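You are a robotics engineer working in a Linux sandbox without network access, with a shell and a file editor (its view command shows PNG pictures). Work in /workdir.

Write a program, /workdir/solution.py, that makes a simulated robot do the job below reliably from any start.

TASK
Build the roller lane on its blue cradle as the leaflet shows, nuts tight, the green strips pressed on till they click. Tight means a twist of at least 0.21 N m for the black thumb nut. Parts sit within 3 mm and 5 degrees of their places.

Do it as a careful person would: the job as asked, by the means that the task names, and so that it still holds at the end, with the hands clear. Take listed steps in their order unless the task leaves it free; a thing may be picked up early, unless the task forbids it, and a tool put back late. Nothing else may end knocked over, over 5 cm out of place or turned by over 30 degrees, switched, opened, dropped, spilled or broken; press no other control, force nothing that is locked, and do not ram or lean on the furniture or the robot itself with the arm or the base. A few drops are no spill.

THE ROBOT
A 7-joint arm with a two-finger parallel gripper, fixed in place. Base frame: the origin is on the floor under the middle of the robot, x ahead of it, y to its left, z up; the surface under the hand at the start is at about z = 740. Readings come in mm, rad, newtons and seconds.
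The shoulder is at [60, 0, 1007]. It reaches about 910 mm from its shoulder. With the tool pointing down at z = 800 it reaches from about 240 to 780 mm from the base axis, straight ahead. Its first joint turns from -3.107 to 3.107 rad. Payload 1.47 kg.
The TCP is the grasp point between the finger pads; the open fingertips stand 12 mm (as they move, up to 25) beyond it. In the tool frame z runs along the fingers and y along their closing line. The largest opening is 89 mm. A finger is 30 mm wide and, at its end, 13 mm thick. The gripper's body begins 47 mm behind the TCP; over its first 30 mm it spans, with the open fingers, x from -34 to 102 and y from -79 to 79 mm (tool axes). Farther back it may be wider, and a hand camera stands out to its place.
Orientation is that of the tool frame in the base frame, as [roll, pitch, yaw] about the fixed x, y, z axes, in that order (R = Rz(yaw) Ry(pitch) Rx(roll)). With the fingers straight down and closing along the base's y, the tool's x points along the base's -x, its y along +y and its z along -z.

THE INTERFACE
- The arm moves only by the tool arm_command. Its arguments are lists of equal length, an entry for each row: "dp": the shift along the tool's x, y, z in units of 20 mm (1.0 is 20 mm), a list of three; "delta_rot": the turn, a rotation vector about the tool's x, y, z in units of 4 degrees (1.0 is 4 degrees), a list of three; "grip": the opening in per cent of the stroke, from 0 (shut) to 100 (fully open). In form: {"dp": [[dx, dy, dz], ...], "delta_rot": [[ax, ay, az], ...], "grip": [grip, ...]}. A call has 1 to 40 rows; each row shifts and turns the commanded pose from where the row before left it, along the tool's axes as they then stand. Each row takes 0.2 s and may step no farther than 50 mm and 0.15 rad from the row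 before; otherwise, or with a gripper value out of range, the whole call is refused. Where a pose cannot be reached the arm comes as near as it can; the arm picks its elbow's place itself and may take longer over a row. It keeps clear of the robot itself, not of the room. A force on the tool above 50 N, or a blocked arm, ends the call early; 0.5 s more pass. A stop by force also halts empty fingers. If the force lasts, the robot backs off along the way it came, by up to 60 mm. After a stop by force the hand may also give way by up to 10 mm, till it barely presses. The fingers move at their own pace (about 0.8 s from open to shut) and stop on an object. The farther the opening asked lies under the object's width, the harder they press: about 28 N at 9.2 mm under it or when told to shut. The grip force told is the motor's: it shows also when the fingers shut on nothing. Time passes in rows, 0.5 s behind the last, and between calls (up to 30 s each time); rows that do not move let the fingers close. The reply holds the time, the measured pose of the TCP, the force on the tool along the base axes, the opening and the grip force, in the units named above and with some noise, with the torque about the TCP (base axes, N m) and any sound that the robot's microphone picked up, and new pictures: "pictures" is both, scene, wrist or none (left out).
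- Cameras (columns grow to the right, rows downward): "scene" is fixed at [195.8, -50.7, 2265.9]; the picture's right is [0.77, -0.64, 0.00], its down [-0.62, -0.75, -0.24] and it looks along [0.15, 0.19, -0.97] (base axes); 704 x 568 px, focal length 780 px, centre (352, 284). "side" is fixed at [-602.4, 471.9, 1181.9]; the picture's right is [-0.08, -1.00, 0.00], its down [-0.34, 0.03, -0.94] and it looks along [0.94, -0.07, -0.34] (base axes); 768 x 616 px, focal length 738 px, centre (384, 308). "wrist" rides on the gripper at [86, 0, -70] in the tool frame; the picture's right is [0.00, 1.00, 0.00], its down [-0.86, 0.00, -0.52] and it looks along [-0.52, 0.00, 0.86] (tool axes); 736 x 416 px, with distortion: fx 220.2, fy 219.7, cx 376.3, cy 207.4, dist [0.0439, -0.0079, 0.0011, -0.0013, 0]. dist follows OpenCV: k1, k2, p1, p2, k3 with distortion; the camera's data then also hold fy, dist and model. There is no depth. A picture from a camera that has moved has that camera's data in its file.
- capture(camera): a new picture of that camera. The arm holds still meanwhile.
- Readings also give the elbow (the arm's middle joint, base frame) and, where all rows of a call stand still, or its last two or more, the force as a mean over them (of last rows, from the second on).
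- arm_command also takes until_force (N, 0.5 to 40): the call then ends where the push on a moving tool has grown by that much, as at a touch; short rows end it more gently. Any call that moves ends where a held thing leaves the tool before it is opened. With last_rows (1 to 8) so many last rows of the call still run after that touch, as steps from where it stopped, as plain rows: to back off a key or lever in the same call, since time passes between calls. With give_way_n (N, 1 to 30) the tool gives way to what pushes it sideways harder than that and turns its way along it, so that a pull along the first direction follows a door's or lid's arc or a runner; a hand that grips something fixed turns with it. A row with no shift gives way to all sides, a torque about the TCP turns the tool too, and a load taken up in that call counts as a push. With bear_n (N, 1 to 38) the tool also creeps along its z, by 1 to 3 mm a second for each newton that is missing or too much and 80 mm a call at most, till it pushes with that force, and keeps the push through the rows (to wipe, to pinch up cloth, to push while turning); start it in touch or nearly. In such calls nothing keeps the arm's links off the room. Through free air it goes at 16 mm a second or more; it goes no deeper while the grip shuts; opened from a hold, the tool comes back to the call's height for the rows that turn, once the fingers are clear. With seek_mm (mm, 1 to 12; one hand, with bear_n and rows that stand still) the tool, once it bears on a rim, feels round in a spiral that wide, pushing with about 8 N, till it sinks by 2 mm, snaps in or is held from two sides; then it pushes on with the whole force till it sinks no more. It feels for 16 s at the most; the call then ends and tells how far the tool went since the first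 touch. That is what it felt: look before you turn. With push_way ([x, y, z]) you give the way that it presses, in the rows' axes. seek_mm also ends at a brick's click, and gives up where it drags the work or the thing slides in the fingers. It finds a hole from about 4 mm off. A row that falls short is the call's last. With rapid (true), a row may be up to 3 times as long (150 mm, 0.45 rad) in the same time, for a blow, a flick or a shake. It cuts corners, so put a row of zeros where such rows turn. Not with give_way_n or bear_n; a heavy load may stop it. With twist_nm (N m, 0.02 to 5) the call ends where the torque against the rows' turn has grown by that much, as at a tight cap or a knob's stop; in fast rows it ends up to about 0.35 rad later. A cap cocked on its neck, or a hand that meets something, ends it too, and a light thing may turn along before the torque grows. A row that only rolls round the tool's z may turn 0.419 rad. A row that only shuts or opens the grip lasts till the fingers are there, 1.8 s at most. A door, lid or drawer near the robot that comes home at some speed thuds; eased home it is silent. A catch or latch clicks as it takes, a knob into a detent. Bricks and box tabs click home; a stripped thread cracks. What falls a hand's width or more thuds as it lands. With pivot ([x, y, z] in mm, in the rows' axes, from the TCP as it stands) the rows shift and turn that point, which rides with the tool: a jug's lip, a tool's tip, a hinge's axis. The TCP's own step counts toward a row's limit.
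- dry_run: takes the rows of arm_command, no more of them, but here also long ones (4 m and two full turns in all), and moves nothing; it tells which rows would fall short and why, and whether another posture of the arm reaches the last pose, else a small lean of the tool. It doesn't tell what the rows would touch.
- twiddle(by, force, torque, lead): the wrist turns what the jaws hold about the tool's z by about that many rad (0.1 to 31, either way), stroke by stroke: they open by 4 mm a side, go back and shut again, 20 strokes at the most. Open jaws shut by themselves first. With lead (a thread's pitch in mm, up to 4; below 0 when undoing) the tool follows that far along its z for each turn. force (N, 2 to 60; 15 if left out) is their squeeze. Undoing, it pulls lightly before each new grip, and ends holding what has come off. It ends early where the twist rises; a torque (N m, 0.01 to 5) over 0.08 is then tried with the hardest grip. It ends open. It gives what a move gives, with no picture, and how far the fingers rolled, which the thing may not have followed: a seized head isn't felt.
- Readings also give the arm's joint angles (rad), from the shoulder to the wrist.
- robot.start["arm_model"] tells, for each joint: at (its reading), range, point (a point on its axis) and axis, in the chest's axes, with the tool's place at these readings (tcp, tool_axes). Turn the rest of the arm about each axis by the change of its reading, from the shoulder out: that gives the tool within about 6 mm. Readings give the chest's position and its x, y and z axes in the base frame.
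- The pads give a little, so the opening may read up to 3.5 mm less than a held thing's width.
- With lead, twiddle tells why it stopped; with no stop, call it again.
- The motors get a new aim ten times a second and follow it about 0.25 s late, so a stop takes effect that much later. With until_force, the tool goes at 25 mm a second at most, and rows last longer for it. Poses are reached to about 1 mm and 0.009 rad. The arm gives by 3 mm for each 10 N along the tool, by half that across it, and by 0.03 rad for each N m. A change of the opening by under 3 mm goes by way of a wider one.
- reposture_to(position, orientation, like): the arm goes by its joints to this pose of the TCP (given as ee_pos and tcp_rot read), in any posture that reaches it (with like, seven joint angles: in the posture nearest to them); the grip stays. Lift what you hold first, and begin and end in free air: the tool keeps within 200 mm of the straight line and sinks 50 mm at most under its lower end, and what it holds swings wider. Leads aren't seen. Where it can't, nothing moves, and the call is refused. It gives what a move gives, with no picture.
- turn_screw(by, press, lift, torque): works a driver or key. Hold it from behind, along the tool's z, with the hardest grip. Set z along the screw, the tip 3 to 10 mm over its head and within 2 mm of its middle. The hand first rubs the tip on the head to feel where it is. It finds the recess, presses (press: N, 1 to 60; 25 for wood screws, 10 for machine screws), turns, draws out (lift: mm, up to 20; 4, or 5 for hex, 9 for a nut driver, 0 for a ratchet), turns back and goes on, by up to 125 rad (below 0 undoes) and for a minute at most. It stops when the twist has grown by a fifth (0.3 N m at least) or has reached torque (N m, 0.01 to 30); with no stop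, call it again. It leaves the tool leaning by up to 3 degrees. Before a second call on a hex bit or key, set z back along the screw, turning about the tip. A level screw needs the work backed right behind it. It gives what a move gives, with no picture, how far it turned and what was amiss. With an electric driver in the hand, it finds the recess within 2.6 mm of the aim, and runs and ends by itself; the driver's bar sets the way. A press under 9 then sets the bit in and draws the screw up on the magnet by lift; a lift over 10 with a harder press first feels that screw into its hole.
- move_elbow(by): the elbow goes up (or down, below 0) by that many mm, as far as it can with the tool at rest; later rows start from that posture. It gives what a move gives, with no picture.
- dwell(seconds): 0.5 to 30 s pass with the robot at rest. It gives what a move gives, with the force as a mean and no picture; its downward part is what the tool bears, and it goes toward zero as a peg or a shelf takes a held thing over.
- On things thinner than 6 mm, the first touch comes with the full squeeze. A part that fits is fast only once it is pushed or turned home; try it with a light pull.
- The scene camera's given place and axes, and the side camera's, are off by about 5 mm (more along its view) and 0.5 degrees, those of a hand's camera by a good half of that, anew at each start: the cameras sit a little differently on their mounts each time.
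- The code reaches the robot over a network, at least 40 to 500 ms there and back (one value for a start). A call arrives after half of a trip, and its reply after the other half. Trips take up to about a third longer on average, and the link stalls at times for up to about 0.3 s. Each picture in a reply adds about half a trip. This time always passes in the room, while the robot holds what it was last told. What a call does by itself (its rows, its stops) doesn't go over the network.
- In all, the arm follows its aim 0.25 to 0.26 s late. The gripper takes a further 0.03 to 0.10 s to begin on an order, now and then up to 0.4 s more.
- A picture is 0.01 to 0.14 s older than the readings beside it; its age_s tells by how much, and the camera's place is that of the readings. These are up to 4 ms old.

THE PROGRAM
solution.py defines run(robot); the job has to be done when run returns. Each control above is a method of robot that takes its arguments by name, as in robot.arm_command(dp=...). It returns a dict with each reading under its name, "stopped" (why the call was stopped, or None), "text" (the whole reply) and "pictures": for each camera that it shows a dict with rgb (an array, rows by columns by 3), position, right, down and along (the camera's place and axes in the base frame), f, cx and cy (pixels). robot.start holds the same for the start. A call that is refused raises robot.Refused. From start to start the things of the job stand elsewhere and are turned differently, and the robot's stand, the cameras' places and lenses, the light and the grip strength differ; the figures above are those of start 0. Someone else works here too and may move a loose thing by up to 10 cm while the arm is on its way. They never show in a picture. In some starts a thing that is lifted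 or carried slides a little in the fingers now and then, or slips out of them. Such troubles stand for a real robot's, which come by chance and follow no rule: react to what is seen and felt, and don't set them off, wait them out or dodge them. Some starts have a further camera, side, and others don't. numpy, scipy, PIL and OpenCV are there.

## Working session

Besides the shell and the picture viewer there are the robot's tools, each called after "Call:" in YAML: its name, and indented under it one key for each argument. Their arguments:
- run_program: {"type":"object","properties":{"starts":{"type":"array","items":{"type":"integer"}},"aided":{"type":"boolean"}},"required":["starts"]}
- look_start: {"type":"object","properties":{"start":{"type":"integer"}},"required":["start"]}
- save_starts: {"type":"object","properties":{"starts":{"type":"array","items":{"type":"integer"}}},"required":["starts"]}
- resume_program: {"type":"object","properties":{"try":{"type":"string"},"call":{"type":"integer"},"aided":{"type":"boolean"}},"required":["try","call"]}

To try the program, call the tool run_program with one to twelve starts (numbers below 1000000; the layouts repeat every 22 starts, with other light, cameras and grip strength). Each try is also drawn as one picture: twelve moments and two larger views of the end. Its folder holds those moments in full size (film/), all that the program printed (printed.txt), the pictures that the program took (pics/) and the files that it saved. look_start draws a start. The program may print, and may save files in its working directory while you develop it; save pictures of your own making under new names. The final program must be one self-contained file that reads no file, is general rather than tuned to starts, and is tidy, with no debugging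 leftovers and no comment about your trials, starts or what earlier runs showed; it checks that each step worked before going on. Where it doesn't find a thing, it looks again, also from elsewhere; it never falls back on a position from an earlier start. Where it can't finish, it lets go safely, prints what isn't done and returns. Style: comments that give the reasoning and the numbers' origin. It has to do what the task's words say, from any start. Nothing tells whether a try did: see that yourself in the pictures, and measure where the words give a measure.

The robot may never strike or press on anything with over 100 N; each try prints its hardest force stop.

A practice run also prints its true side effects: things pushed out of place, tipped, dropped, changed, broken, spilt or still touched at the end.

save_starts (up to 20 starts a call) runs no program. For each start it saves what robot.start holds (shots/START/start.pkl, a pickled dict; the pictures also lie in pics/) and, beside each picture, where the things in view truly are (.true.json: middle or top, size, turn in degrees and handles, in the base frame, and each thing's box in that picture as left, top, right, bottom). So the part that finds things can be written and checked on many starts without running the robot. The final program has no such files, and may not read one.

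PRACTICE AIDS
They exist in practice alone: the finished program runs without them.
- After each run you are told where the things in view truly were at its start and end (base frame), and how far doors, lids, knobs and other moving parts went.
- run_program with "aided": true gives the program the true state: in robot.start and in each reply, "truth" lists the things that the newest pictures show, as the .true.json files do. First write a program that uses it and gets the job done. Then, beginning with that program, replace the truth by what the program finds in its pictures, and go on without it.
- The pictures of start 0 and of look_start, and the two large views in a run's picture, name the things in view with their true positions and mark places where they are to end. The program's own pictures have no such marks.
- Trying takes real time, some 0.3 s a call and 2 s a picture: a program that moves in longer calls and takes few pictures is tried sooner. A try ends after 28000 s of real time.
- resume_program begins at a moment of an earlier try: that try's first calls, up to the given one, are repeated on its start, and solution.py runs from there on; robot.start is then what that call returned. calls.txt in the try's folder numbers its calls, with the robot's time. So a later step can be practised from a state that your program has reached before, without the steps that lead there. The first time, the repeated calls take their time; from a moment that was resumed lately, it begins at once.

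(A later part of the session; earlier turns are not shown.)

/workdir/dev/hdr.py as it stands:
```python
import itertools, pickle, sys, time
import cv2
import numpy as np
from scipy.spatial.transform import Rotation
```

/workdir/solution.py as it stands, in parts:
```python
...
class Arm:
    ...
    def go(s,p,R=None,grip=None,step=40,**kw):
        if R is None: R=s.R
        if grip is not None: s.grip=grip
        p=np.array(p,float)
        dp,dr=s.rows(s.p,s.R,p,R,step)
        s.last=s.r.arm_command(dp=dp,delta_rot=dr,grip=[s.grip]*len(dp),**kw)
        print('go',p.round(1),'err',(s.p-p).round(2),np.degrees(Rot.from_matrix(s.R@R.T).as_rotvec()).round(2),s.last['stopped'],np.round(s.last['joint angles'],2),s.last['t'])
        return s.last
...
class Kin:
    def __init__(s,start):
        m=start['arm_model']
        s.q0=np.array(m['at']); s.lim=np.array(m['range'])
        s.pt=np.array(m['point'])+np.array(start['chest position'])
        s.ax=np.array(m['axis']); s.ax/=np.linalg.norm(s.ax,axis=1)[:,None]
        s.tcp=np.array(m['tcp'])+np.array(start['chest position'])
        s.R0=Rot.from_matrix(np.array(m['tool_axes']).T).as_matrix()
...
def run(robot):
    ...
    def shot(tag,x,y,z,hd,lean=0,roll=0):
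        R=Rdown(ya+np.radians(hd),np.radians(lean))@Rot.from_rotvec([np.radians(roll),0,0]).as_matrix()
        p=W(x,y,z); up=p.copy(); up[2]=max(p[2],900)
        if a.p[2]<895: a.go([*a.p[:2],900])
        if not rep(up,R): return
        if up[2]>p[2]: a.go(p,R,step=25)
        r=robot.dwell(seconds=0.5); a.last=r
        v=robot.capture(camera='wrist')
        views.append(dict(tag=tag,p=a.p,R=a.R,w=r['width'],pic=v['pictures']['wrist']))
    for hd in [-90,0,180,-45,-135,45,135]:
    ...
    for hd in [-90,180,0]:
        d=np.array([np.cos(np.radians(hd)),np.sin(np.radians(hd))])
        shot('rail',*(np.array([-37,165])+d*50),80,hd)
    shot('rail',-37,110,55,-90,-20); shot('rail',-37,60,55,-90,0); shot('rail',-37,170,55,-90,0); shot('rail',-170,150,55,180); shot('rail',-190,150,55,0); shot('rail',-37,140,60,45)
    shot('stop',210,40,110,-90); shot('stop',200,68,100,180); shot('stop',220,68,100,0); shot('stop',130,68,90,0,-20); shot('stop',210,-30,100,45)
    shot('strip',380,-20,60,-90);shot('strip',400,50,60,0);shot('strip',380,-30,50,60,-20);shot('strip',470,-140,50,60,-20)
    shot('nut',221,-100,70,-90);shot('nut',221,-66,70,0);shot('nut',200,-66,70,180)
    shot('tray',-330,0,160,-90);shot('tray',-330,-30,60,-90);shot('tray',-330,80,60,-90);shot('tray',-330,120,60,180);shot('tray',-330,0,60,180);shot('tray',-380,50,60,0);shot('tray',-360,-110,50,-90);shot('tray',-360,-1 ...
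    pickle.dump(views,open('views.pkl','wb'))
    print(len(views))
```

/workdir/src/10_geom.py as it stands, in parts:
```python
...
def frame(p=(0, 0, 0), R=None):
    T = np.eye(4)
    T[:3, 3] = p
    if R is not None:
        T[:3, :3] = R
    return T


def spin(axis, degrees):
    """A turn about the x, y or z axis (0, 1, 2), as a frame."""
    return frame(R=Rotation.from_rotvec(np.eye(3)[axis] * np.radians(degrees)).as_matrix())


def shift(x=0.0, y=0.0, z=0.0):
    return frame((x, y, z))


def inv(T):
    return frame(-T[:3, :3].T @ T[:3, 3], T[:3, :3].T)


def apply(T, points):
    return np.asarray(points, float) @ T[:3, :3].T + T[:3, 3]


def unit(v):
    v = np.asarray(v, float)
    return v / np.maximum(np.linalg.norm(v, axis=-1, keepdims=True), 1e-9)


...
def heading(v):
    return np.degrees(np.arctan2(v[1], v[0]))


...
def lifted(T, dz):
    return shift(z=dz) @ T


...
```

View /workdir/tmp/a.png

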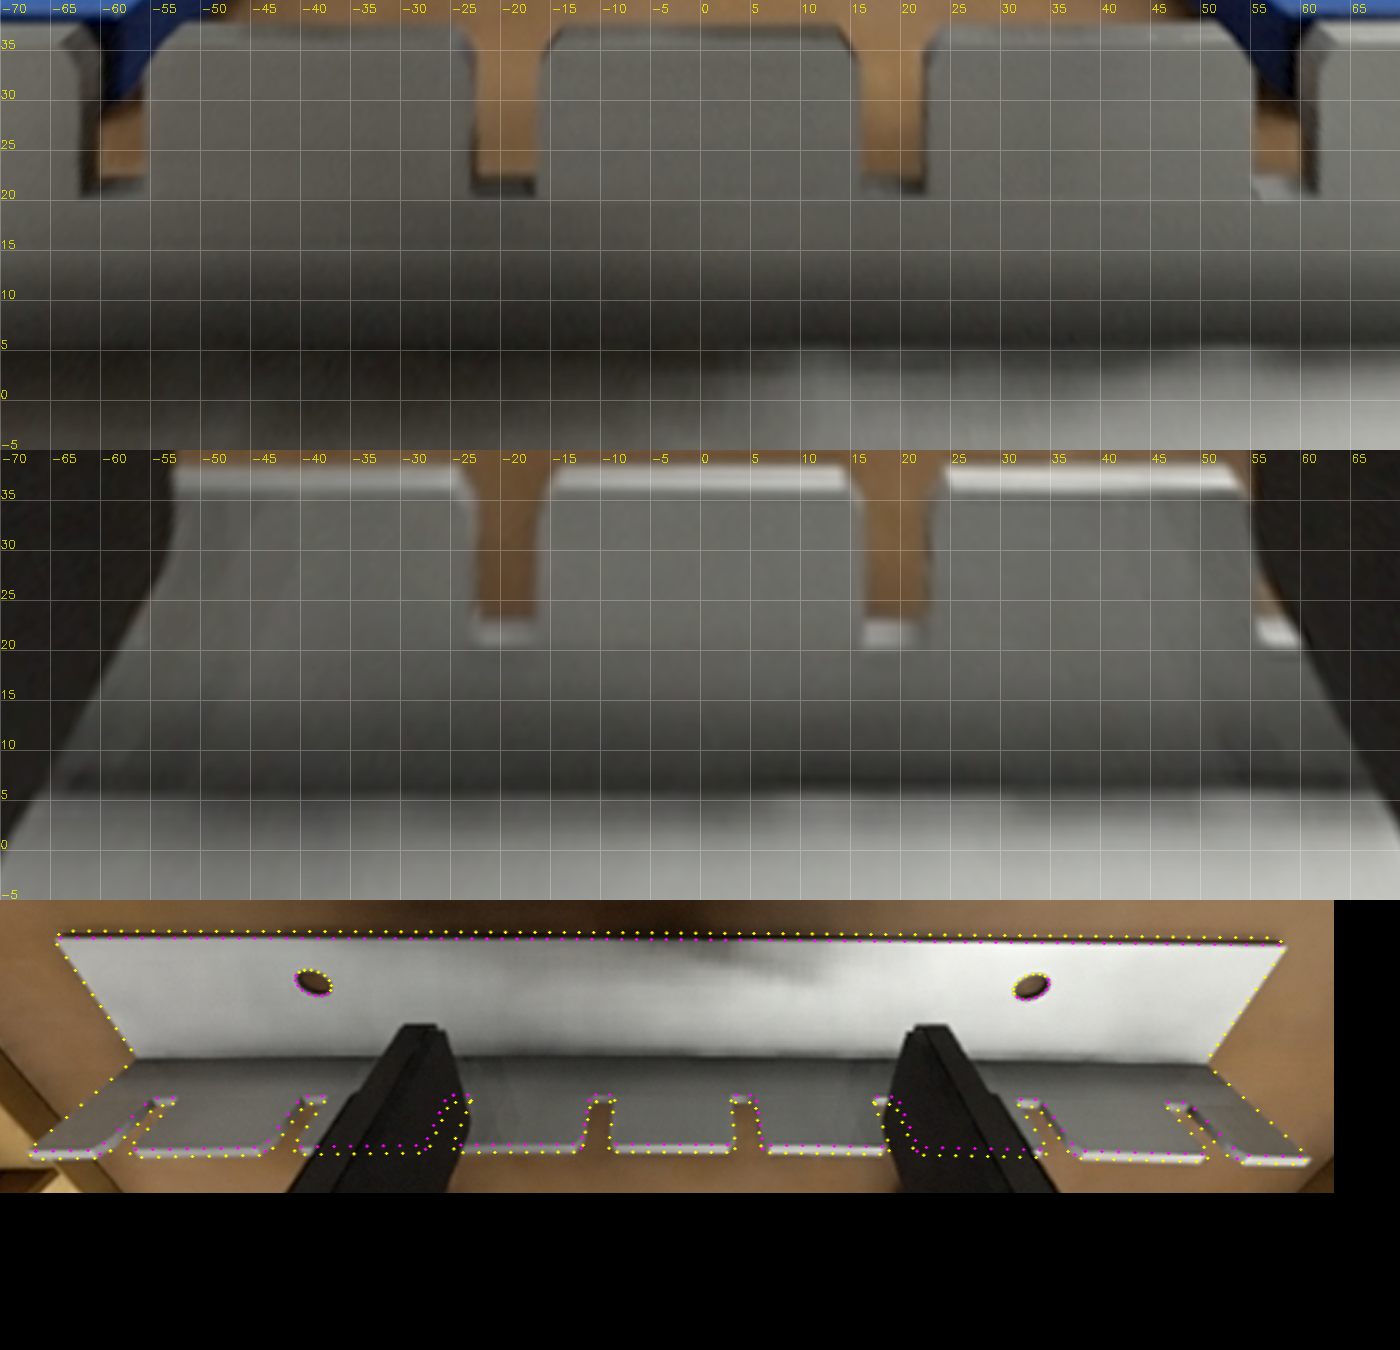

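View /workdir/tmp/b.png

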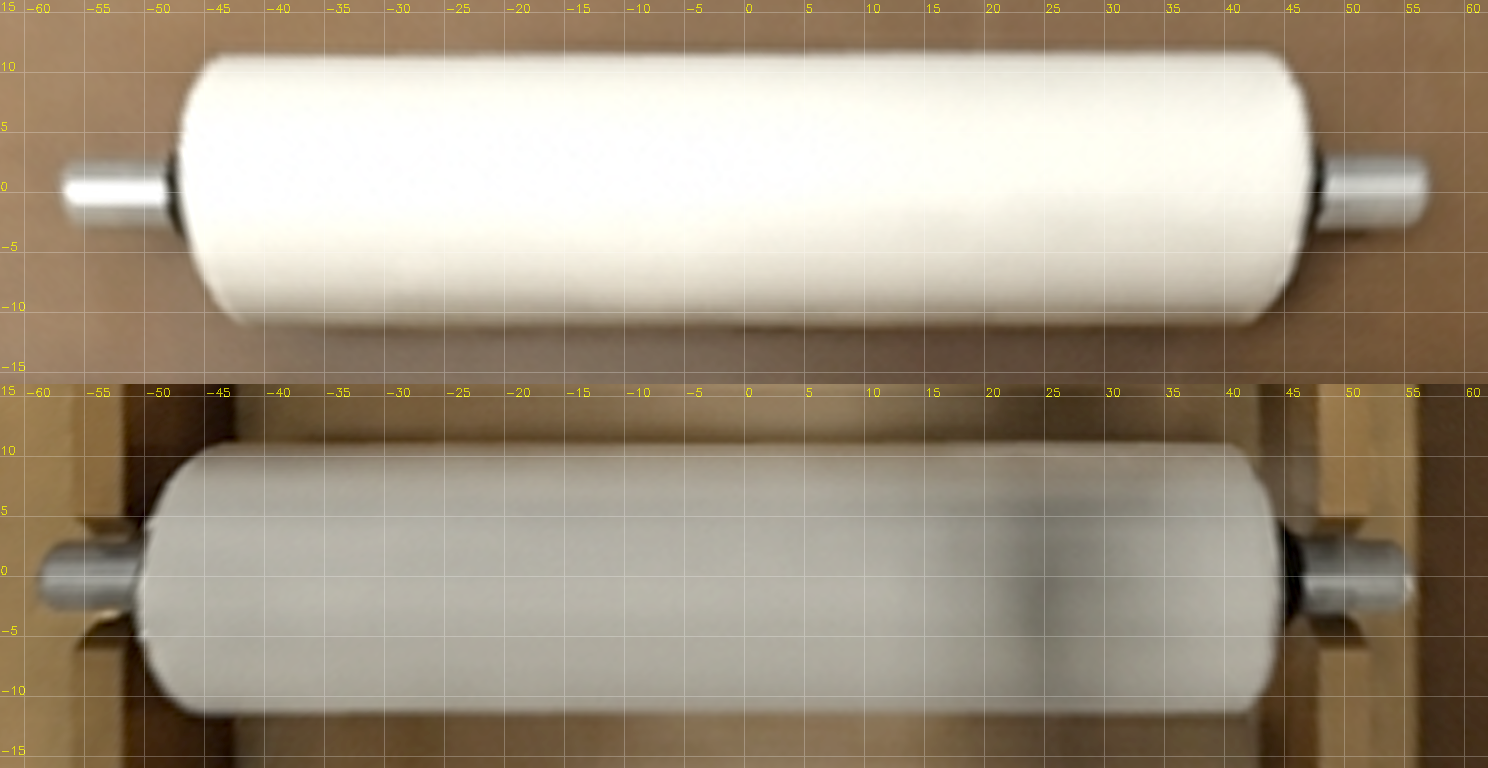

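View /workdir/tmp/c.png

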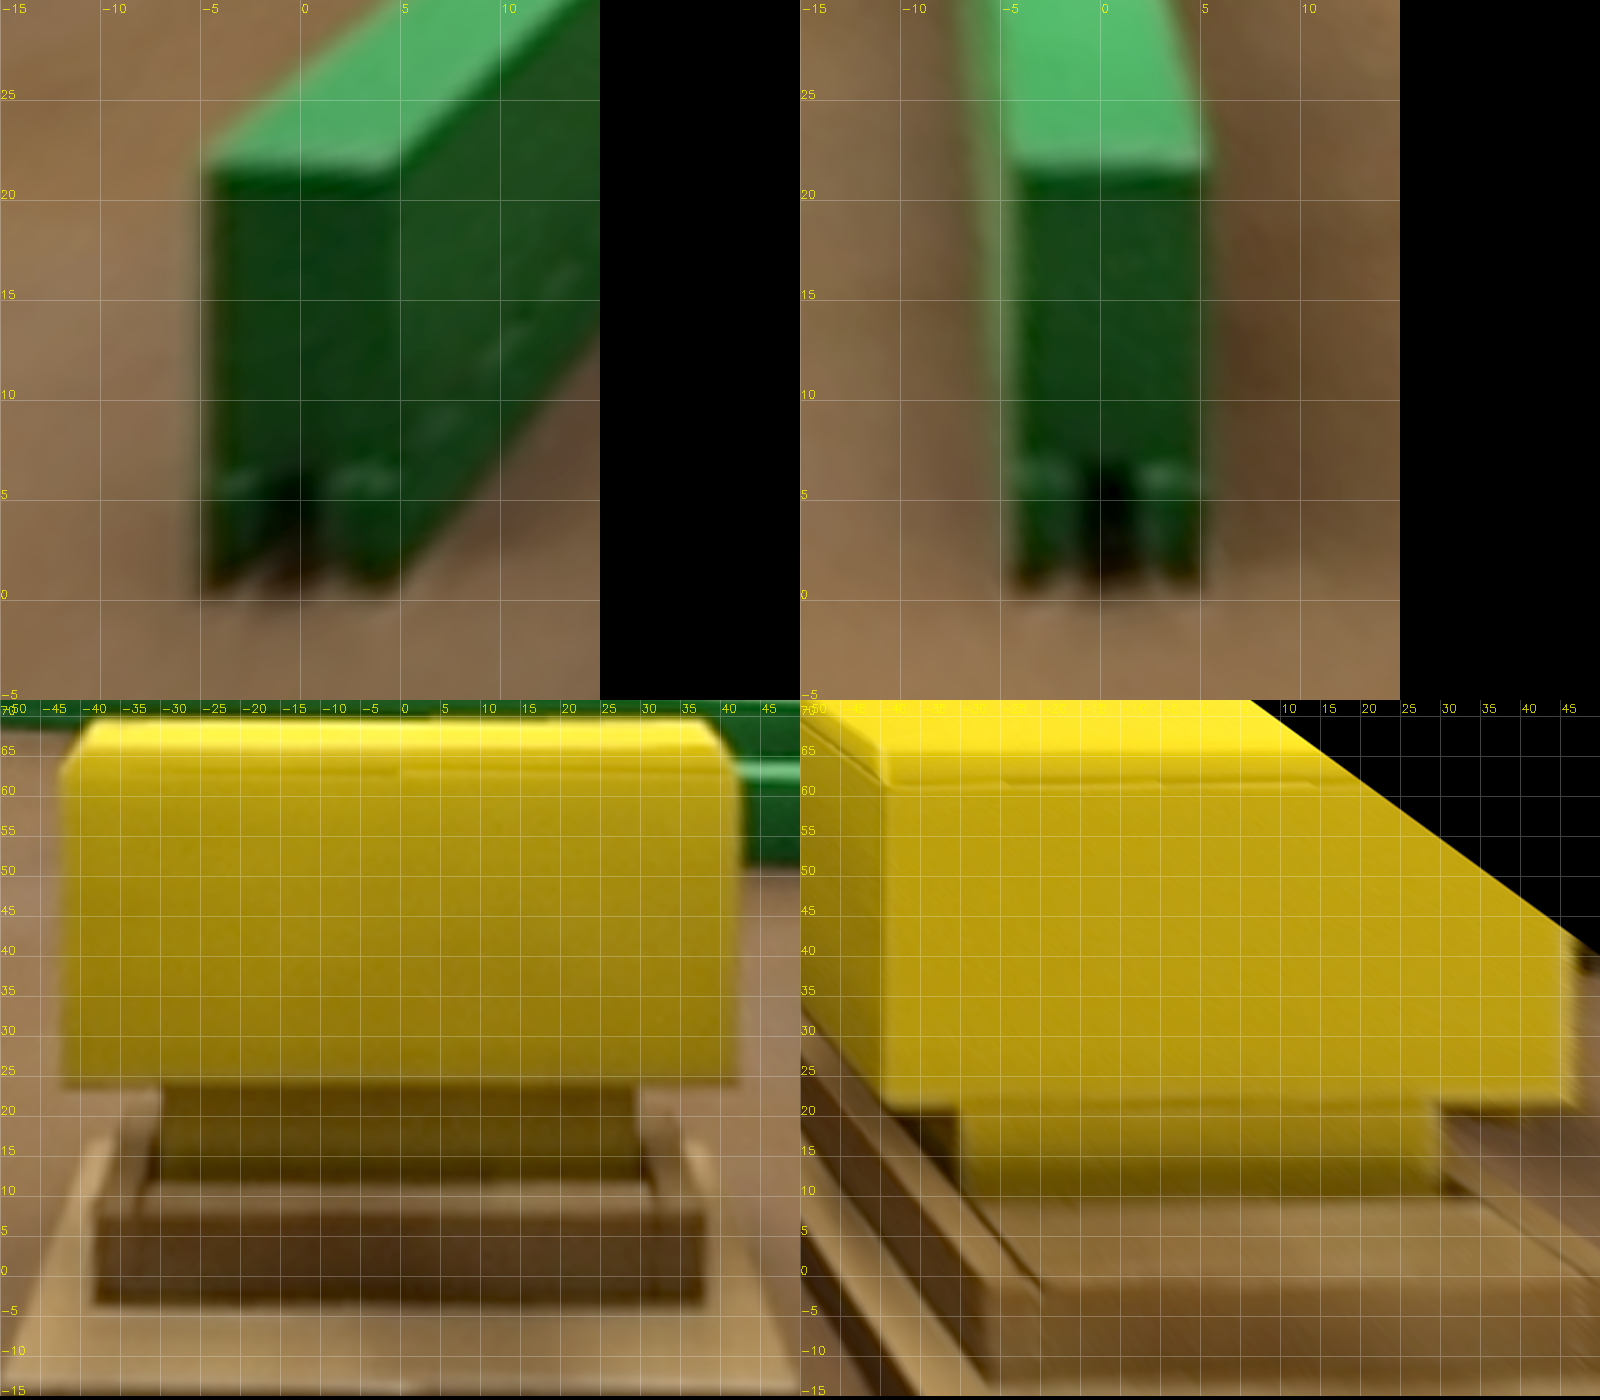

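```bash
cd /workdir && cat > src/30_arm.py <<'E'
# ---------------------------------------------------------------- the arm

STROKE = 89.0


def tip_depth(width):
    """How far the fingertips stand beyond the TCP: they swing on 52.6 mm links, deepest at 20 mm."""
    return 25.2 - 52.6 + np.sqrt(52.6 ** 2 - ((width - 20) / 2) ** 2)


def hand_down(p, facing, lean=0.0):
    """The tool at p with its fingers down and its camera looking toward `facing` (degrees)."""
    return frame(p) @ spin(2, facing) @ spin(1, 180 + lean)


class Kinematics:
    """The arm with its elbow straight above the shoulder-wrist line (third joint at 0)."""

    def __init__(self, start):
        model, chest = start["arm_model"], np.array(start["chest position"])
        self.at, self.limits = np.array(model["at"]), np.array(model["range"])
        self.points, self.axes = np.array(model["point"]) + chest, unit(model["axis"])
        self.tool = frame(np.array(model["tcp"]) + chest,
                          Rotation.from_matrix(np.array(model["tool_axes"]).T).as_matrix())
        self.shoulder = self.points[0]

    def forward(self, q):
        T, points, axes = np.eye(4), [], []
        turns = Rotation.from_rotvec(self.axes * (q - self.at)[:, None]).as_matrix()
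        for point, axis, R in zip(self.points, self.axes, turns):
            points.append(apply(T, point))
            axes.append(T[:3, :3] @ axis)
            T = T @ frame(point - R @ point, R)
        return T @ self.tool, np.array(points), np.array(axes)

    def solve(self, T):
        """Joint angles for a tool pose, or None near a joint's limit or full stretch."""
        bearing = np.radians(heading(T[:3, 3] - self.shoulder))
        q = np.array([bearing, 0.3, 0, 1.8, 0, 1.0, (bearing - np.radians(heading(-T[:3, 0]))) % (2 * np.pi) - np.pi])
        free = [0, 1, 3, 4, 5, 6]
        for _ in range(40):
            now, points, axes = self.forward(q)
            error = np.r_[T[:3, 3] - now[:3, 3], 300 * Rotation.from_matrix(T[:3, :3] @ now[:3, :3].T).as_rotvec()]
            if np.linalg.norm(error) < 0.1:
                q[6] = (q[6] + np.pi) % (2 * np.pi) - np.pi
                inside = (q > self.limits[:, 0] + 0.08).all() and (q < self.limits[:, 1] - 0.08).all()
                return q if inside and q[3] > 0.55 else None
            J = np.vstack([np.cross(axes, now[:3, 3] - points).T, 300 * axes.T])[:, free]
            d = np.linalg.solve(J.T @ J + 30 * np.eye(6), J.T @ error)
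            q[free] += d / max(1.0, np.abs(d).max() / 0.4)
        return None
E
cat > dev/arm1.py <<'E'
class Arm:
    def __init__(s,robot):
        s.robot=robot; s.kin=Kinematics(robot.start); s.grip=100; s.note(robot.start); s.aim=s.pose.copy(); s.views=[]
    def note(s,r):
        s.r=r; s.pose=frame(r['ee_pos'],Rotation.from_euler('xyz',r['tcp_rot']).as_matrix()); s.width=r['width']
    def show(s,tag):
        r=s.r; d=inv(s.aim)@s.pose
        extra=[l for l in r['text'].split('\n') if l.split(':')[0] not in ('t','ee_pos','tcp_rot','contact_force','torque','width','gripper_force','joint angles','elbow','chest position','chest axes',"joints allow a turn about the tool's z of")]
        print(f"{r['t']:.1f} {tag} p={r['ee_pos']} e={d[:3,3].round(1)} {np.degrees(Rotation.from_matrix(d[:3,:3]).as_rotvec()).round(2)} F={r['contact_force']} M={r['torque']} w={r['width']} g={r['gripper_force']} q7={r['joint angles'][6]}",extra)
    def move(s,T,step=40,turn=8,width=None,hold=0,tag='move',**kw):
        if width is not None: s.grip=float(np.clip(width/STROKE*100,0,100))
        D=inv(s.aim)@T; rv=Rotation.from_matrix(D[:3,:3]).as_rotvec()
        n=int(min(40-hold,max(1,np.ceil(max(np.linalg.norm(D[:3,3])/step,np.degrees(np.linalg.norm(rv))/turn)))))
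        dp=[(Rotation.from_rotvec(rv*i/n).as_matrix().T@D[:3,3]/n/20).tolist() for i in range(n)]+[[0,0,0]]*hold
        dr=[(np.degrees(rv)/n/4).tolist()]*n+[[0,0,0]]*hold
        a0=s.aim
        s.note(s.robot.arm_command(dp=dp,delta_rot=dr,grip=[s.grip]*len(dp),**kw))
        s.aim=T.copy()
        if s.r['stopped']:
            u=unit(T[:3,3]-a0[:3,3]); s.aim[:3,3]=a0[:3,3]+u*(u@(s.pose[:3,3]-a0[:3,3]))
        if 'bear_n' in kw: s.aim[:3,3]=s.pose[:3,3]
        s.show(tag); return s.r['stopped']
    def jaws(s,w): s.move(s.aim,width=w,tag='jaws')
    def swing(s,T):
        q=s.kin.solve(T)
        s.note(s.robot.reposture_to(position=T[:3,3].tolist(),orientation=Rotation.from_matrix(T[:3,:3]).as_euler('xyz').tolist(),like=q.tolist()))
        s.aim=T.copy(); s.show('swing')
    def travel(s,T,z=880):
        if s.aim[2,3]<z: s.move(lifted(s.aim,z-s.aim[2,3]),step=20)
        s.swing(lifted(T,max(0,z-T[2,3])))
    def reach(s,T,slow=6):
        s.move(lifted(T,slow),step=20); s.move(T,step=1)
    def dwell(s,t=1):
        s.note(s.robot.dwell(seconds=t)); s.show('dwell')
    def look(s,tag=''):
        v=s.robot.capture(camera='wrist')
        s.views.append(dict(tag=tag,p=s.pose[:3,3],R=s.pose[:3,:3],w=s.width,pic=v['pictures']['wrist']))
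        pickle.dump(s.views,open('views.pkl','wb'))
    def best(s,*Ts):
        c=[(abs(q[6]),i) for i,q in enumerate(map(s.kin.solve,Ts)) if q is not None]
        return Ts[min(c)[1]]
C=frame((360.4,262.1,740))@spin(2,-44.96)
G=lambda x,y,z,f: hand_down((x,y,z),f)
E
cat dev/hdr.py src/10_geom.py src/30_arm.py dev/arm1.py > solution.py; cat >> solution.py <<'E'
def run(robot):
    a=Arm(robot)
    rails=[frame((472.9,374.6,740))@spin(2,-44.96), frame((524,417.5,740))@spin(2,131)@shift(y=8)]
    for src,dst in zip(rails,[C@shift(y=79,z=16), C@spin(2,180)@shift(y=79,z=16)]):
        g=G(0,-29.5,33,0)
        if a.kin.solve(src@g) is None or a.kin.solve(dst@g) is None: g=G(0,-29.5,33,180)
        a.jaws(22); a.travel(src@g); a.reach(src@g); a.look('rail before'); a.jaws(0); 
        a.move(lifted(a.aim,20),step=5); a.dwell(); a.look('rail held')
        a.travel(dst@g); a.reach(lifted(dst@g,23)); a.look('rail over'); a.dwell()
        a.move(lifted(dst@g,-2),step=1,until_force=5); a.dwell(); a.look('rail down')
        a.jaws(16); a.move(lifted(a.aim,50),step=10); a.look('rail left')
    for src,xy in [((496.55,32.55),(100,-79)),((627,205.3),(-100,-79))]:
        src=frame((*src,740)); dst=C@shift(*xy,19)
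        g=G(0,0,58.5,0)
        A=hand_down(apply(src,[0,0,58.5]),200); B=hand_down(apply(dst,[0,0,58.5]),200)
        a.jaws(46); a.travel(A); a.reach(A); a.look('nut before'); a.jaws(0)
        a.move(lifted(a.aim,20),step=5); a.dwell(); a.look('nut held')
        a.travel(B); a.reach(lifted(B,19)); a.look('nut over')
        a.move(lifted(B,-2),step=1,until_force=4); a.dwell(); a.look('nut down')
        print('nut height above seat',a.pose[2,3]-B[2,3])
        for k in range(4):
            r=robot.twiddle(by=31,force=15,torque=0.3,lead=1.25); a.note(r); a.show('twiddle'); print(r.keys()); a.aim=a.pose.copy()
            print('nut height above seat',a.pose[2,3]-B[2,3])
            if r['stopped'] or 'twist' in r['text']: break
        a.grip=a.width/STROKE*100
        a.look('nut done')
        a.move(lifted(a.aim,50),step=10)
E
```

```text
(no output)
```

Call:
run_program:
  starts: [0]
  aided: true

```text
start 0: the program ran to its end; ended at 307 s after 87 calls; force stops 0; side effects: none; picture: runs/007_start0/film.png
truly, at the start (base frame, mm): blue lane cradle middle [387.0, 235.0, 757.0], turned -45.0 degrees; slotted rail middle [467.0, 368.0, 757.0], turned -45.0 degrees; slotted rail middle [524.0, 417.0, 757.0], turned 131.0 degrees; white roller middle [57.0, 564.0, 751.0], turned 73.0 degrees; white roller middle [70.0, 427.0, 751.0], turned 136.0 degrees; white roller middle [298.0, 518.0, 762.0], turned 45.0 degrees; white roller middle [233.0, 583.0, 762.0], turned 45.0 degrees; red brake roller middle [154.0, 692.0, 751.0], turned 0.0 degrees; white roller middle [249.0, 371.0, 751.0], turned -91.0 degrees; white roller middle [200.0, 616.0, 762.0], turned 45.0 degrees; red brake roller middle [360.0, 637.0, 751.0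], turned 65.0 degrees; yellow end stop middle [584.0, 134.0, 782.0], turned -46.0 degrees; green guide strip middle [755.0, -68.0, 751.0], turned -125.0 degrees; green guide strip middle [762.0, 77.0, 751.0], turned 49.0 degrees; black thumb nut middle [627.0, 205.0, 762.0], turned 126.0 degrees; black thumb nut middle [497.0, 32.0, 762.0], turned 39.0 degrees
truly, at the end (base frame, mm): blue lane cradle middle [387.0, 235.0, 757.0], turned -45.0 degrees; slotted rail middle [411.0, 312.0, 773.0], turned -45.0 degrees; slotted rail middle [310.0, 212.0, 773.0], turned 135.0 degrees; white roller middle [57.0, 564.0, 751.0], turned 73.0 degrees; white roller middle [70.0, 427.0, 751.0], turned 136.0 degrees; white roller middle [298.0, 518.0, 762.0], turned 45.0 degrees; white roller middle [233.0, 583.0, 762.0], turned 45.0 degrees; red brake roller middle [154.0, 692.0, 751.0], turned 0.0 degrees; white roller middle [249.0, 371.0, 751.0], turned -92.0 degrees; white roller middle [200.0, 616.0, 762.0], turned 45.0 degrees; red brake roller middle [360.0, 637.0, 751.0], turned 65.0 degrees; yellow end stop middle [584.0, 134.0, 782.0], turned -46.0 degrees; green guide strip middle [755.0, -68.0, 751.0], turned -125.0 degrees; green guide strip middle [762.0, 77.0, 751.0], turned 49.0 degrees; black thumb nut middle [234.0, 276.0, 781.0], turned -50.0 degrees; black thumb nut middle [430.0, 73.0, 762.0], turned 21.0 degrees
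=[0.5, 0.6, -0.6] M=[0.01, 0.02, -0.02] w=29.5 g=27.5 q7=0.641 []
111.2 move p=[234.2, 278.5, 841.6] e=[ 0.9 -1.4  0.9] [-0.09 -0.17 -0.11] F=[-0.5, -0.6, 0.0] M=[0.04, 0.0, 0.05] w=29.5 g=28.1 q7=0.644 []
113.0 move p=[234.4, 277.2, 836.8] e=[ 0.7 -0.1 -0.3] [-0.09 -0.17 -0.11] F=[0.9, 0.0, -0.4] M=[0.04, -0.04, 0.0] w=29.5 g=27.8 q7=0.642 []
114.9 move p=[234.2, 276.6, 834.1] e=[0.3 0.4 0. ] [-0.09 -0.17 -0.11] F=[1.7, -0.1, -0.7] M=[-0.01, -0.02, -0.04] w=29.5 g=28.0 q7=0.641 ["stopped in row 6: the force on the tool changed by as much as was asked; the commanded pose now lies on the row's line, as far along as the tool got"]
116.5 dwell p=[234.3, 276.6, 834.1] e=[0.4 0.4 0. ] [-0.09 -0.17 -0.11] F=[-0.3, -0.3, -0.1] M=[0.01, 0.02, 0.03] w=29.5 g=27.8 q7=0.641 ['mean force: [0.19, 0.0, -0.56]']
nut height above seat 16.600000000000023
193.5 twiddle p=[234.6, 276.1, 829.5] e=[0.5 1.  4.6] [8.000e-02 4.000e-02 5.352e+01] F=[-0.8, -0.1, -0.1] M=[0.03, 0.03, 0.0] w=44.8 g=0.1 q7=1.414 ['mean force: [-0.11, 0.02, -0.11]', 'fingers rolled: 17.558', 'strokes: 8']
dict_keys(['stopped', 'text', 't', 'ee_pos', 'tcp_rot', 'contact_force', 'mean force', 'torque', 'width', 'gripper_force', 'joint angles', 'elbow', 'chest position', 'chest axes', 'fingers rolled', 'strokes', 'truth', 'pictures'])
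nut height above seat 12.0
260.6 twiddle p=[234.2, 276.6, 826.0] e=[-0.6 -0.2  3.5] [-5.000e-01 -9.000e-02  9.018e+01] F=[0.2, 0.2, 0.5] M=[0.0, -0.02, 0.0] w=44.8 g=0.0 q7=2.847 ['mean force: [0.08, -0.18, -0.03]', 'fingers rolled: 17.279', 'strokes: 7']
dict_keys(['stopped', 'text', 't', 'ee_pos', 'tcp_rot', 'contact_force', 'mean force', 'torque', 'width', 'gripper_force', 'joint angles', 'elbow', 'chest position', 'chest axes', 'fingers rolled', 'strokes', 'truth', 'pictures'])
nut height above seat 8.5
305.1 twiddle p=[233.9, 276.3, 824.2] e=[0.4 0.1 1.8] [   0.65   -0.16 -125.54] F=[0.4, 0.8, 0.3] M=[0.01, 0.03, -0.01] w=44.8 g=0.1 q7=0.806 ['mean force: [0.06, 0.06, 0.06]', 'fingers rolled: 5.55', 'strokes: 5', 'stopped: the twist at the wrist rose to the torque asked for']
dict_keys(['stopped', 'text', 't', 'ee_pos', 'tcp_rot', 'contact_force', 'mean force', 'torque', 'width', 'gripper_force', 'joint angles', 'elbow', 'chest position', 'chest axes', 'fingers rolled', 'strokes', 'truth', 'pictures'])
nut height above seat 6.7000000000000455
306.9 move p=[232.7, 276.5, 874.2] e=[-1.2 -0.2  0. ] [0. 0. 0.] F=[-0.1, 0.5, 0.2] M=[0.02, 0.02, 0.0] w=44.8 g=0.1 q7=0.775 []
```

```bash
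cd /workdir && cat $(ls -d runs/*/ | tail -1)printed.txt | cut -c1-420 | head -95
```

```text
1.5 jaws p=[390.4, 139.9, 1055.8] e=[-0.2  0.  -0.1] [0. 0. 0.] F=[0.3, -1.0, -0.2] M=[0.01, -0.02, 0.01] w=22.1 g=0.0 q7=-2.405 ['mean force: [-0.04, 0.09, -0.12]']
3.2 swing p=[452.8, 354.1, 879.7] e=[-0.3  0.8  0.3] [0.38 0.11 0.05] F=[-0.1, -1.0, 0.8] M=[0.02, 0.02, -0.01] w=22.1 g=0.0 q7=-1.618 []
5.0 move p=[451.5, 354.0, 779.9] e=[ 0.6 -0.2 -0.9] [ 0.09 -0.   -0.06] F=[0.3, 0.3, 0.6] M=[0.02, -0.04, 0.01] w=22.1 g=0.1 q7=-1.606 []
6.8 move p=[452.4, 353.3, 773.2] e=[-0.5 -0.1 -0.2] [ 0.02 -0.   -0.06] F=[0.5, -0.5, 0.4] M=[0.01, 0.03, 0.03] w=22.1 g=0.0 q7=-1.607 []
8.2 jaws p=[452.3, 353.2, 773.1] e=[-0.5 -0.2 -0.1] [-0.02 -0.    0.05] F=[-1.2, -0.2, -0.1] M=[0.0, -0.01, -0.01] w=2.9 g=25.5 q7=-1.606 ['mean force: [-0.02, -0.18, 0.24]']
9.6 move p=[452.6, 354.0, 794.1] e=[-0.2  0.6 -1.1] [-0.03  0.   -0.06] F=[-0.1, -0.1, -1.3] M=[-0.05, 0.03, 0.02] w=2.9 g=25.2 q7=-1.606 []
11.2 dwell p=[452.5, 353.9, 793.7] e=[-0.2  0.4 -0.7] [-0.03  0.   -0.06] F=[0.3, -0.5, -1.2] M=[-0.01, 0.03, 0.01] w=2.9 g=25.6 q7=-1.606 ['mean force: [0.2, -0.09, -1.82]']
12.9 move p=[452.2, 353.8, 879.7] e=[-0.1  0.2  0.3] [ 0.09 -0.   -0.06] F=[-0.3, -0.3, -2.4] M=[-0.02, 0.01, 0.01] w=2.9 g=25.5 q7=-1.609 []
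14.1 swing p=[394.7, 297.0, 880.0] e=[ 0.4 -0.6  0. ] [-0.09  0.   -0.06] F=[-0.6, -0.2, -1.0] M=[-0.02, 0.02, 0.0] w=2.9 g=25.8 q7=-1.628 []
15.5 move p=[395.5, 296.6, 817.0] e=[-0.5 -0.3  1. ] [-0.03  0.   -0.06] F=[0.5, -0.1, -1.7] M=[-0.01, 0.02, -0.02] w=2.9 g=25.5 q7=-1.62 []
17.2 move p=[395.7, 297.3, 811.1] e=[-0.1  0.4  0.9] [ 0.09 -0.   -0.06] F=[0.9, 0.2, -2.8] M=[-0.04, 0.0, 0.0] w=2.9 g=25.5 q7=-1.618 []
19.2 dwell p=[395.8, 297.4, 811.4] e=[-0.1  0.5  0.6] [-0.03  0.   -0.06] F=[0.0, 0.1, -2.4] M=[-0.04, 0.03, 0.03] w=2.9 g=25.4 q7=-1.618 ['mean force: [0.16, -0.03, -1.97]']
25.0 move p=[395.6, 297.6, 789.4] e=[0.2 0.5 0. ] [-0.03  0.   -0.06] F=[-0.9, -1.0, 0.9] M=[-0.29, -0.2, -0.1] w=2.9 g=25.1 q7=-1.611 ["stopped in row 25: the force on the tool changed by as much as was asked; the commanded pose now lies on the row's line, as far along as the tool got"]
26.6 dwell p=[395.7, 297.6, 789.4] e=[0.1 0.6 0. ] [-0.03  0.   -0.06] F=[-0.8, -0.1, 0.0] M=[0.13, 0.12, 0.04] w=2.9 g=25.3 q7=-1.611 ['mean force: [-0.19, -0.21, 0.03]']
27.9 jaws p=[395.8, 297.7, 789.5] e=[ 0.1  0.7 -0.1] [-0.03  0.   -0.06] F=[-0.4, 0.8, -0.2] M=[0.0, 0.0, 0.02] w=15.9 g=0.1 q7=-1.611 ['mean force: [0.02, 0.01, 0.01]']
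29.5 move p=[394.3, 296.9, 840.3] e=[ 0.6 -0.9 -0.9] [-0.03  0.   -0.06] F=[0.3, -0.6, -0.4] M=[0.02, -0.01, 0.01] w=15.9 g=0.0 q7=-1.621 []
30.7 jaws p=[394.3, 297.1, 840.4] e=[ 0.7 -0.8 -1. ] [-0.03  0.   -0.06] F=[0.4, -0.5, 0.0] M=[0.0, 0.0, -0.01] w=21.9 g=0.1 q7=-1.621 ['mean force: [-0.36, 0.04, 0.31]']
31.9 move p=[394.7, 297.4, 879.2] e=[ 0.7 -0.3  0.8] [-0.09  0.   -0.06] F=[0.2, -0.5, 0.2] M=[0.03, -0.03, 0.03] w=21.9 g=0.0 q7=-1.628 []
36.2 swing p=[540.3, 431.7, 879.8] e=[-0.  -0.1  0.2] [-0.03 -0.17 -0.01] F=[0.0, 0.1, -0.2] M=[-0.01, 0.01, -0.01] w=21.9 g=0.1 q7=1.583 []
38.0 move p=[540.8, 432.0, 778.7] e=[ 0.1 -0.7  0.3] [-0.03 -0.17 -0.13] F=[0.5, 0.0, 0.2] M=[0.01, 0.0, 0.0] w=21.9 g=0.0 q7=1.58 []
39.8 move p=[540.0, 431.0, 772.8] e=[0.3 0.6 0.2] [-0.03 -0.17 -0.13] F=[-0.7, -0.3, -0.5] M=[0.01, 0.01, -0.02] w=21.9 g=0.1 q7=1.58 []
41.2 jaws p=[540.0, 431.0, 773.0] e=[0.3 0.6 0. ] [ 0.03 -0.23 -0.18] F=[0.2, 0.2, 0.0] M=[0.0, 0.04, 0.04] w=3.1 g=25.3 q7=1.578 ['mean force: [-0.06, 0.18, -0.24]']
42.6 move p=[540.5, 431.7, 793.6] e=[ 0.1 -0.3 -0.6] [ 0.03 -0.23 -0.13] F=[-0.7, 0.7, -2.9] M=[0.03, 0.03, -0.05] w=3.1 g=26.0 q7=1.58 []
44.2 dwell p=[540.5, 431.7, 793.2] e=[ 0.1 -0.3 -0.2] [ 0.03 -0.23 -0.13] F=[1.2, 0.5, -0.6] M=[0.02, -0.04, 0.0] w=3.1 g=25.1 q7=1.58 ['mean force: [-0.09, 0.03, -1.87]']
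46.0 move p=[540.0, 430.0, 878.7] e=[1.1 1.2 1.3] [ 0.03 -0.23 -0.13] F=[-0.3, -0.3, -2.9] M=[0.02, -0.01, 0.03] w=3.1 g=25.3 q7=1.58 []
48.2 swing p=[325.2, 226.5, 879.9] e=[0.2 0.6 0.1] [-0.21 -0.    0.02] F=[-0.3, -0.1, -2.1] M=[0.01, -0.02, 0.03] w=3.1 g=25.0 q7=1.492 []
49.6 move p=[324.3, 227.2, 818.7] e=[-0.9  0.7 -0.7] [-0.21 -0.    0.02] F=[-0.9, 0.2, -2.3] M=[-0.01, 0.0, 0.01] w=3.1 g=25.8 q7=1.494 []
51.4 move p=[325.5, 227.7, 811.8] e=[-0.4 -0.5  0.2] [-0.21 -0.    0.02] F=[0.3, -0.2, -1.7] M=[0.01, -0.02, 0.0] w=3.1 g=25.2 q7=1.492 []
53.2 dwell p=[325.5, 227.6, 812.0] e=[-0.3 -0.4  0. ] [-0.09 -0.    0.02] F=[0.5, 0.7, -1.6] M=[0.01, -0.04, 0.07] w=3.1 g=25.2 q7=1.492 ['mean force: [-0.16, 0.14, -1.83]']
59.0 move p=[325.7, 227.1, 789.1] e=[ 0.2 -0.2  0. ] [-0.09 -0.11 -0.04] F=[0.4, -0.2, -2.1] M=[0.02, -0.02, 0.04] w=3.1 g=25.2 q7=1.491 ["stopped in row 25: the force on the tool changed by as much as was asked; the commanded pose now lies on the row's line, as far along as the tool got"]
60.6 dwell p=[325.7, 227.1, 789.0] e=[ 0.2 -0.2  0.1] [-0.09 -0.    0.02] F=[0.0, 0.5, -1.5] M=[0.02, -0.03, -0.02] w=3.1 g=25.5 q7=1.492 ['mean force: [-0.04, -0.42, -1.08]']
61.8 jaws p=[324.9, 228.0, 788.9] e=[-1.  -0.3  0.2] [-0.09 -0.    0.02] F=[0.4, 0.3, 0.4] M=[0.01, -0.01, -0.05] w=16.0 g=0.2 q7=1.494 ['mean force: [0.0, 0.09, -0.32]']
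63.4 move p=[324.5, 227.2, 838.9] e=[-0.7  0.6  0.2] [-0.09  0.   -0.04] F=[-0.6, 0.5, 0.5] M=[0.02, 0.0, -0.01] w=16.0 g=0.0 q7=1.491 []
64.8 jaws p=[324.8, 227.0, 838.8] e=[-0.4  0.5  0.3] [-0.09 -0.    0.02] F=[-0.5, 0.8, 0.3] M=[0.01, 0.0, 0.01] w=46.1 g=0.1 q7=1.489 ['mean force: [0.21, 0.11, 0.04]']
66.0 move p=[325.2, 227.6, 880.0] e=[-0.5 -0.2  0. ] [-0.09 -0.    0.02] F=[-0.3, -0.3, -0.2] M=[0.01, -0.03, 0.01] w=46.1 g=0.0 q7=1.487 []
68.7 swing p=[496.3, 32.3, 879.7] e=[-0.3  0.1  0.3] [ 0.09 -0.11  0.23] F=[0.5, -0.4, 0.1] M=[0.0, 0.02, 0.01] w=46.1 g=0.1 q7=-0.276 []
70.1 move p=[496.4, 32.7, 803.2] e=[-0.1 -0.2  1.3] [ 0.09 -0.23  0.23] F=[0.3, -0.5, 0.8] M=[-0.01, 0.01, -0.03] w=46.1 g=0.0 q7=-0.311 []
71.9 move p=[496.2, 32.5, 797.8] e=[-0.3 -0.1  0.7] [-0.02 -0.11  0.23] F=[0.2, -0.2, 0.1] M=[0.0, 0.01, 0.01] w=46.1 g=0.1 q7=-0.314 []
73.3 jaws p=[496.4, 32.4, 798.0] e=[-0.2  0.1  0.5] [-0.02 -0.11  0.23] F=[-0.3, -1.1, 0.5] M=[-0.02, 0.0, -0.03] w=0.3 g=22.9 q7=-0.314 ['mean force: [0.42, -0.12, 0.08]']
74.7 move p=[496.7, 32.0, 818.4] e=[-0.   0.6  0.1] [-0.02 -0.    0.23] F=[-0.2, 0.0, 0.2] M=[0.02, 0.03, -0.02] w=0.3 g=23.2 q7=-0.302 []
76.2 dwell p=[496.7, 32.4, 818.2] e=[0.1 0.2 0.3] [-0.02 -0.11  0.23] F=[0.1, 0.0, -0.3] M=[0.02, -0.02, -0.02] w=0.3 g=23.0 q7=-0.302 ['mean force: [-0.13, 0.01, -0.1]']
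77.8 move p=[496.0, 32.1, 880.0] e=[-0.7  0.2  0. ] [-0.02 -0.    0.23] F=[0.2, 0.1, 0.6] M=[-0.01, 0.0, 0.01] w=0.3 g=22.8 q7=-0.272 []
79.7 swing p=[375.4, 135.3, 880.7] e=[-0.   0.2 -0.7] [ 0.03 -0.   -0.17] F=[0.0, -1.3, -0.2] M=[0.0, 0.03, 0.0] w=0.3 g=22.4 q7=0.049 []
80.9 move p=[375.6, 135.4, 842.7] e=[ 0.2  0.2 -0.2] [-0.09 -0.11 -0.28] F=[-0.7, -1.1, 0.5] M=[-0.02, 0.02, 0.0] w=0.3 g=22.7 q7=0.049 []
82.7 move p=[375.4, 135.4, 836.1] e=[0.  0.2 0.4] [-0.09 -0.11 -0.28] F=[-0.7, -0.8, 0.2] M=[-0.01, 0.01, 0.02] w=0.3 g=23.1 q7=0.049 []
87.6 move p=[375.2, 134.7, 815.8] e=[-0.4  0.7 -0.3] [-0.09  0.   -0.28] F=[0.5, -0.2, 0.2] M=[0.03, 0.04, -0.01] w=0.3 g=23.2 q7=0.049 []
89.2 dwell p=[375.4, 134.7, 816.0] e=[-0.2  0.8 -0.5] [-0.09  0.   -0.28] F=[-0.1, 0.2, -0.7] M=[0.04, -0.02, -0.03] w=0.3 g=23.2 q7=0.049 ['mean force: [0.08, -0.02, -0.13]']
nut height above seat -1.5
91.5 twiddle p=[375.4, 134.8, 816.0] e=[-0.2  0.7 -0.5] [-0.09  0.   -0.28] F=[0.6, -0.3, -1.3] M=[-0.01, 0.01, 0.0] w=0.3 g=23.0 q7=0.049 ['mean force: [0.07, 0.15, -0.02]', 'fingers rolled: 0.0', 'strokes: 0', 'stopped: the jaws are shut, and hold nothing']
dict_keys(['stopped', 'text', 't', 'ee_pos', 'tcp_rot', 'contact_force', 'mean force', 'torque', 'width', 'gripper_force', 'joint angles', 'elbow', 'chest position', 'chest axes', 'fingers rolled', 'strokes', 'truth', 'pictures'])
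nut height above seat -1.5
93.3 move p=[375.2, 135.0, 866.0] e=[-0.1 -0.3 -0. ] [0. 0. 0.] F=[-0.1, 0.0, 0.6] M=[-0.02, 0.0, -0.03] w=0.3 g=22.7 q7=0.047 []
94.7 jaws p=[375.1, 134.8, 866.0] e=[-0.3 -0.1 -0. ] [ 0.  -0.   0.4] F=[1.2, 0.1, -0.1] M=[0.02, 0.0, -0.02] w=45.9 g=0.2 q7=0.052 ['mean force: [0.07, 0.12, -0.27]']
95.5 move p=[375.8, 134.6, 880.4] e=[ 0.3  0.3 -0.4] [0.13 0.06 0.4 ] F=[0.1, 0.6, -0.7] M=[0.0, 0.04, -0.01] w=46.3 g=0.1 q7=0.051 []
98.2 swing p=[626.9, 205.5, 879.6] e=[-0.  -0.2  0.4] [-0.09 -0.    0.12] F=[0.1, 0.7, 0.5] M=[0.0, 0.02, 0.02] w=45.9 g=0.1 q7=0.005 []
99.6 move p=[626.2, 205.3, 804.5] e=[-0.8 -0.3  0. ] [0.03 0.   0.18] F=[-0.1, -0.4, 0.3] M=[-0.03, 0.0, -0.01] w=45.9 g=0.1 q7=0.009 []
101.3 move p=[626.3, 204.4, 798.0] e=[-1.   0.6  0.5] [-0.09 -0.    0.12] F=[-0.4, -0.9, 0.9] M=[0.0, -0.02, -0.01] w=45.9 g=0.1 q7=0.007 []
102.7 jaws p=[626.2, 204.4, 798.0] e=[-1.1  0.6  0.5] [0.03 0.   0.12] F=[0.1, 0.6, 0.2] M=[-0.02, 0.01, 0.02] w=29.5 g=27.6 q7=0.007 ['mean force: [0.05, 0.02, 0.19]']
104.1 move p=[625.7, 206.1, 818.0] e=[-0.9 -1.2  0.5] [-0.09 -0.    0.12] F=[-0.1, 0.1, -0.1] M=[0.02, -0.01, -0.01] w=29.5 g=28.3 q7=0.009 []
105.7 dwell p=[625.7, 206.1, 817.7] e=[-0.9 -1.2  0.8] [-0.09 -0.    0.12] F=[0.1, 0.3, -1.0] M=[0.01, 0.03, -0.01] w=29.5 g=28.0 q7=0.009 ['mean force: [-0.19, 0.03, -0.5]']
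107.4 move p=[626.6, 205.4, 879.5] e=[-0.3 -0.2  0.5] [0.03 0.   0.12] F=[0.9, -0.4, 1.0] M=[-0.02, -0.02, 0.02] w=29.5 g=28.2 q7=0.007 []
110.2 swing p=[234.8, 277.0, 880.7] e=[ 1.   0.2 -0.7] [-0.09 -0.17 -0.11] F=[0.5, 0.6, -0.6] M=[0.01, 0.02, -0.02] w=29.5 g=27.5 q7=0.641 []
111.2 move p=[234.2, 278.5, 841.6] e=[ 0.9 -1.4  0.9] [-0.09 -0.17 -0.11] F=[-0.5, -0.6, 0.0] M=[0.04, 0.0, 0.05] w=29.5 g=28.1 q7=0.644 []
113.0 move p=[234.4, 277.2, 836.8] e=[ 0.7 -0.1 -0.3] [-0.09 -0.17 -0.11] F=[0.9, 0.0, -0.4] M=[0.04, -0.04, 0.0] w=29.5 g=27.8 q7=0.642 []
114.9 move p=[234.2, 276.6, 834.1] e=[0.3 0.4 0. ] [-0.09 -0.17 -0.11] F=[1.7, -0.1, -0.7] M=[-0.01, -0.02, -0.04] w=29.5 g=28.0 q7=0.641 ["stopped in row 6: the force on the tool changed by as much as was asked; the commanded pose now lies on the row's line, as far along as the tool got"]
116.5 dwell p=[234.3, 276.6, 834.1] e=[0.4 0.4 0. ] [-0.09 -0.17 -0.11] F=[-0.3, -0.3, -0.1] M=[0.01, 0.02, 0.03] w=29.5 g=27.8 q7=0.641 ['mean force: [0.19, 0.0, -0.56]']
nut height above seat 16.600000000000023
193.5 twiddle p=[234.6, 276.1, 829.5] e=[0.5 1.  4.6] [8.000e-02 4.000e-02 5.352e+01] F=[-0.8, -0.1, -0.1] M=[0.03, 0.03, 0.0] w=44.8 g=0.1 q7=1.414 ['mean force: [-0.11, 0.02, -0.11]', 'fingers rolled: 17.558', 'strokes: 8']
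dict_keys(['stopped', 'text', 't', 'ee_pos', 'tcp_rot', 'contact_force', 'mean force', 'torque', 'width', 'gripper_force', 'joint angles', 'elbow', 'chest position', 'chest axes', 'fingers rolled', 'strokes', 'truth', 'pictures'])
nut height above seat 12.0
260.6 twiddle p=[234.2, 276.6, 826.0] e=[-0.6 -0.2  3.5] [-5.000e-01 -9.000e-02  9.018e+01] F=[0.2, 0.2, 0.5] M=[0.0, -0.02, 0.0] w=44.8 g=0.0 q7=2.847 ['mean force: [0.08, -0.18, -0.03]', 'fingers rolled: 17.279', 'strokes: 7']
dict_keys(['stopped', 'text', 't', 'ee_pos', 'tcp_rot', 'contact_force', 'mean force', 'torque', 'width', 'gripper_force', 'joint angles', 'elbow', 'chest position', 'chest axes', 'fingers rolled', 'strokes', 'truth', 'pictures'])
nut height above seat 8.5
305.1 twiddle p=[233.9, 276.3, 824.2] e=[0.4 0.1 1.8] [   0.65   -0.16 -125.54] F=[0.4, 0.8, 0.3] M=[0.01, 0.03, -0.01] w=44.8 g=0.1 q7=0.806 ['mean force: [0.06, 0.06, 0.06]', 'fingers rolled: 5.55', 'strokes: 5', 'stopped: the twist at the wrist rose to the torque asked for']
dict_keys(['stopped', 'text', 't', 'ee_pos', 'tcp_rot', 'contact_force', 'mean force', 'torque', 'width', 'gripper_force', 'joint angles', 'elbow', 'chest position', 'chest axes', 'fingers rolled', 'strokes', 'truth', 'pictures'])
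nut height above seat 6.7000000000000455
306.9 move p=[232.7, 276.5, 874.2] e=[-1.2 -0.2  0. ] [0. 0. 0.] F=[-0.1, 0.5, 0.2] M=[0.02, 0.02, 0.0] w=44.8 g=0.1 q7=0.775 []
```

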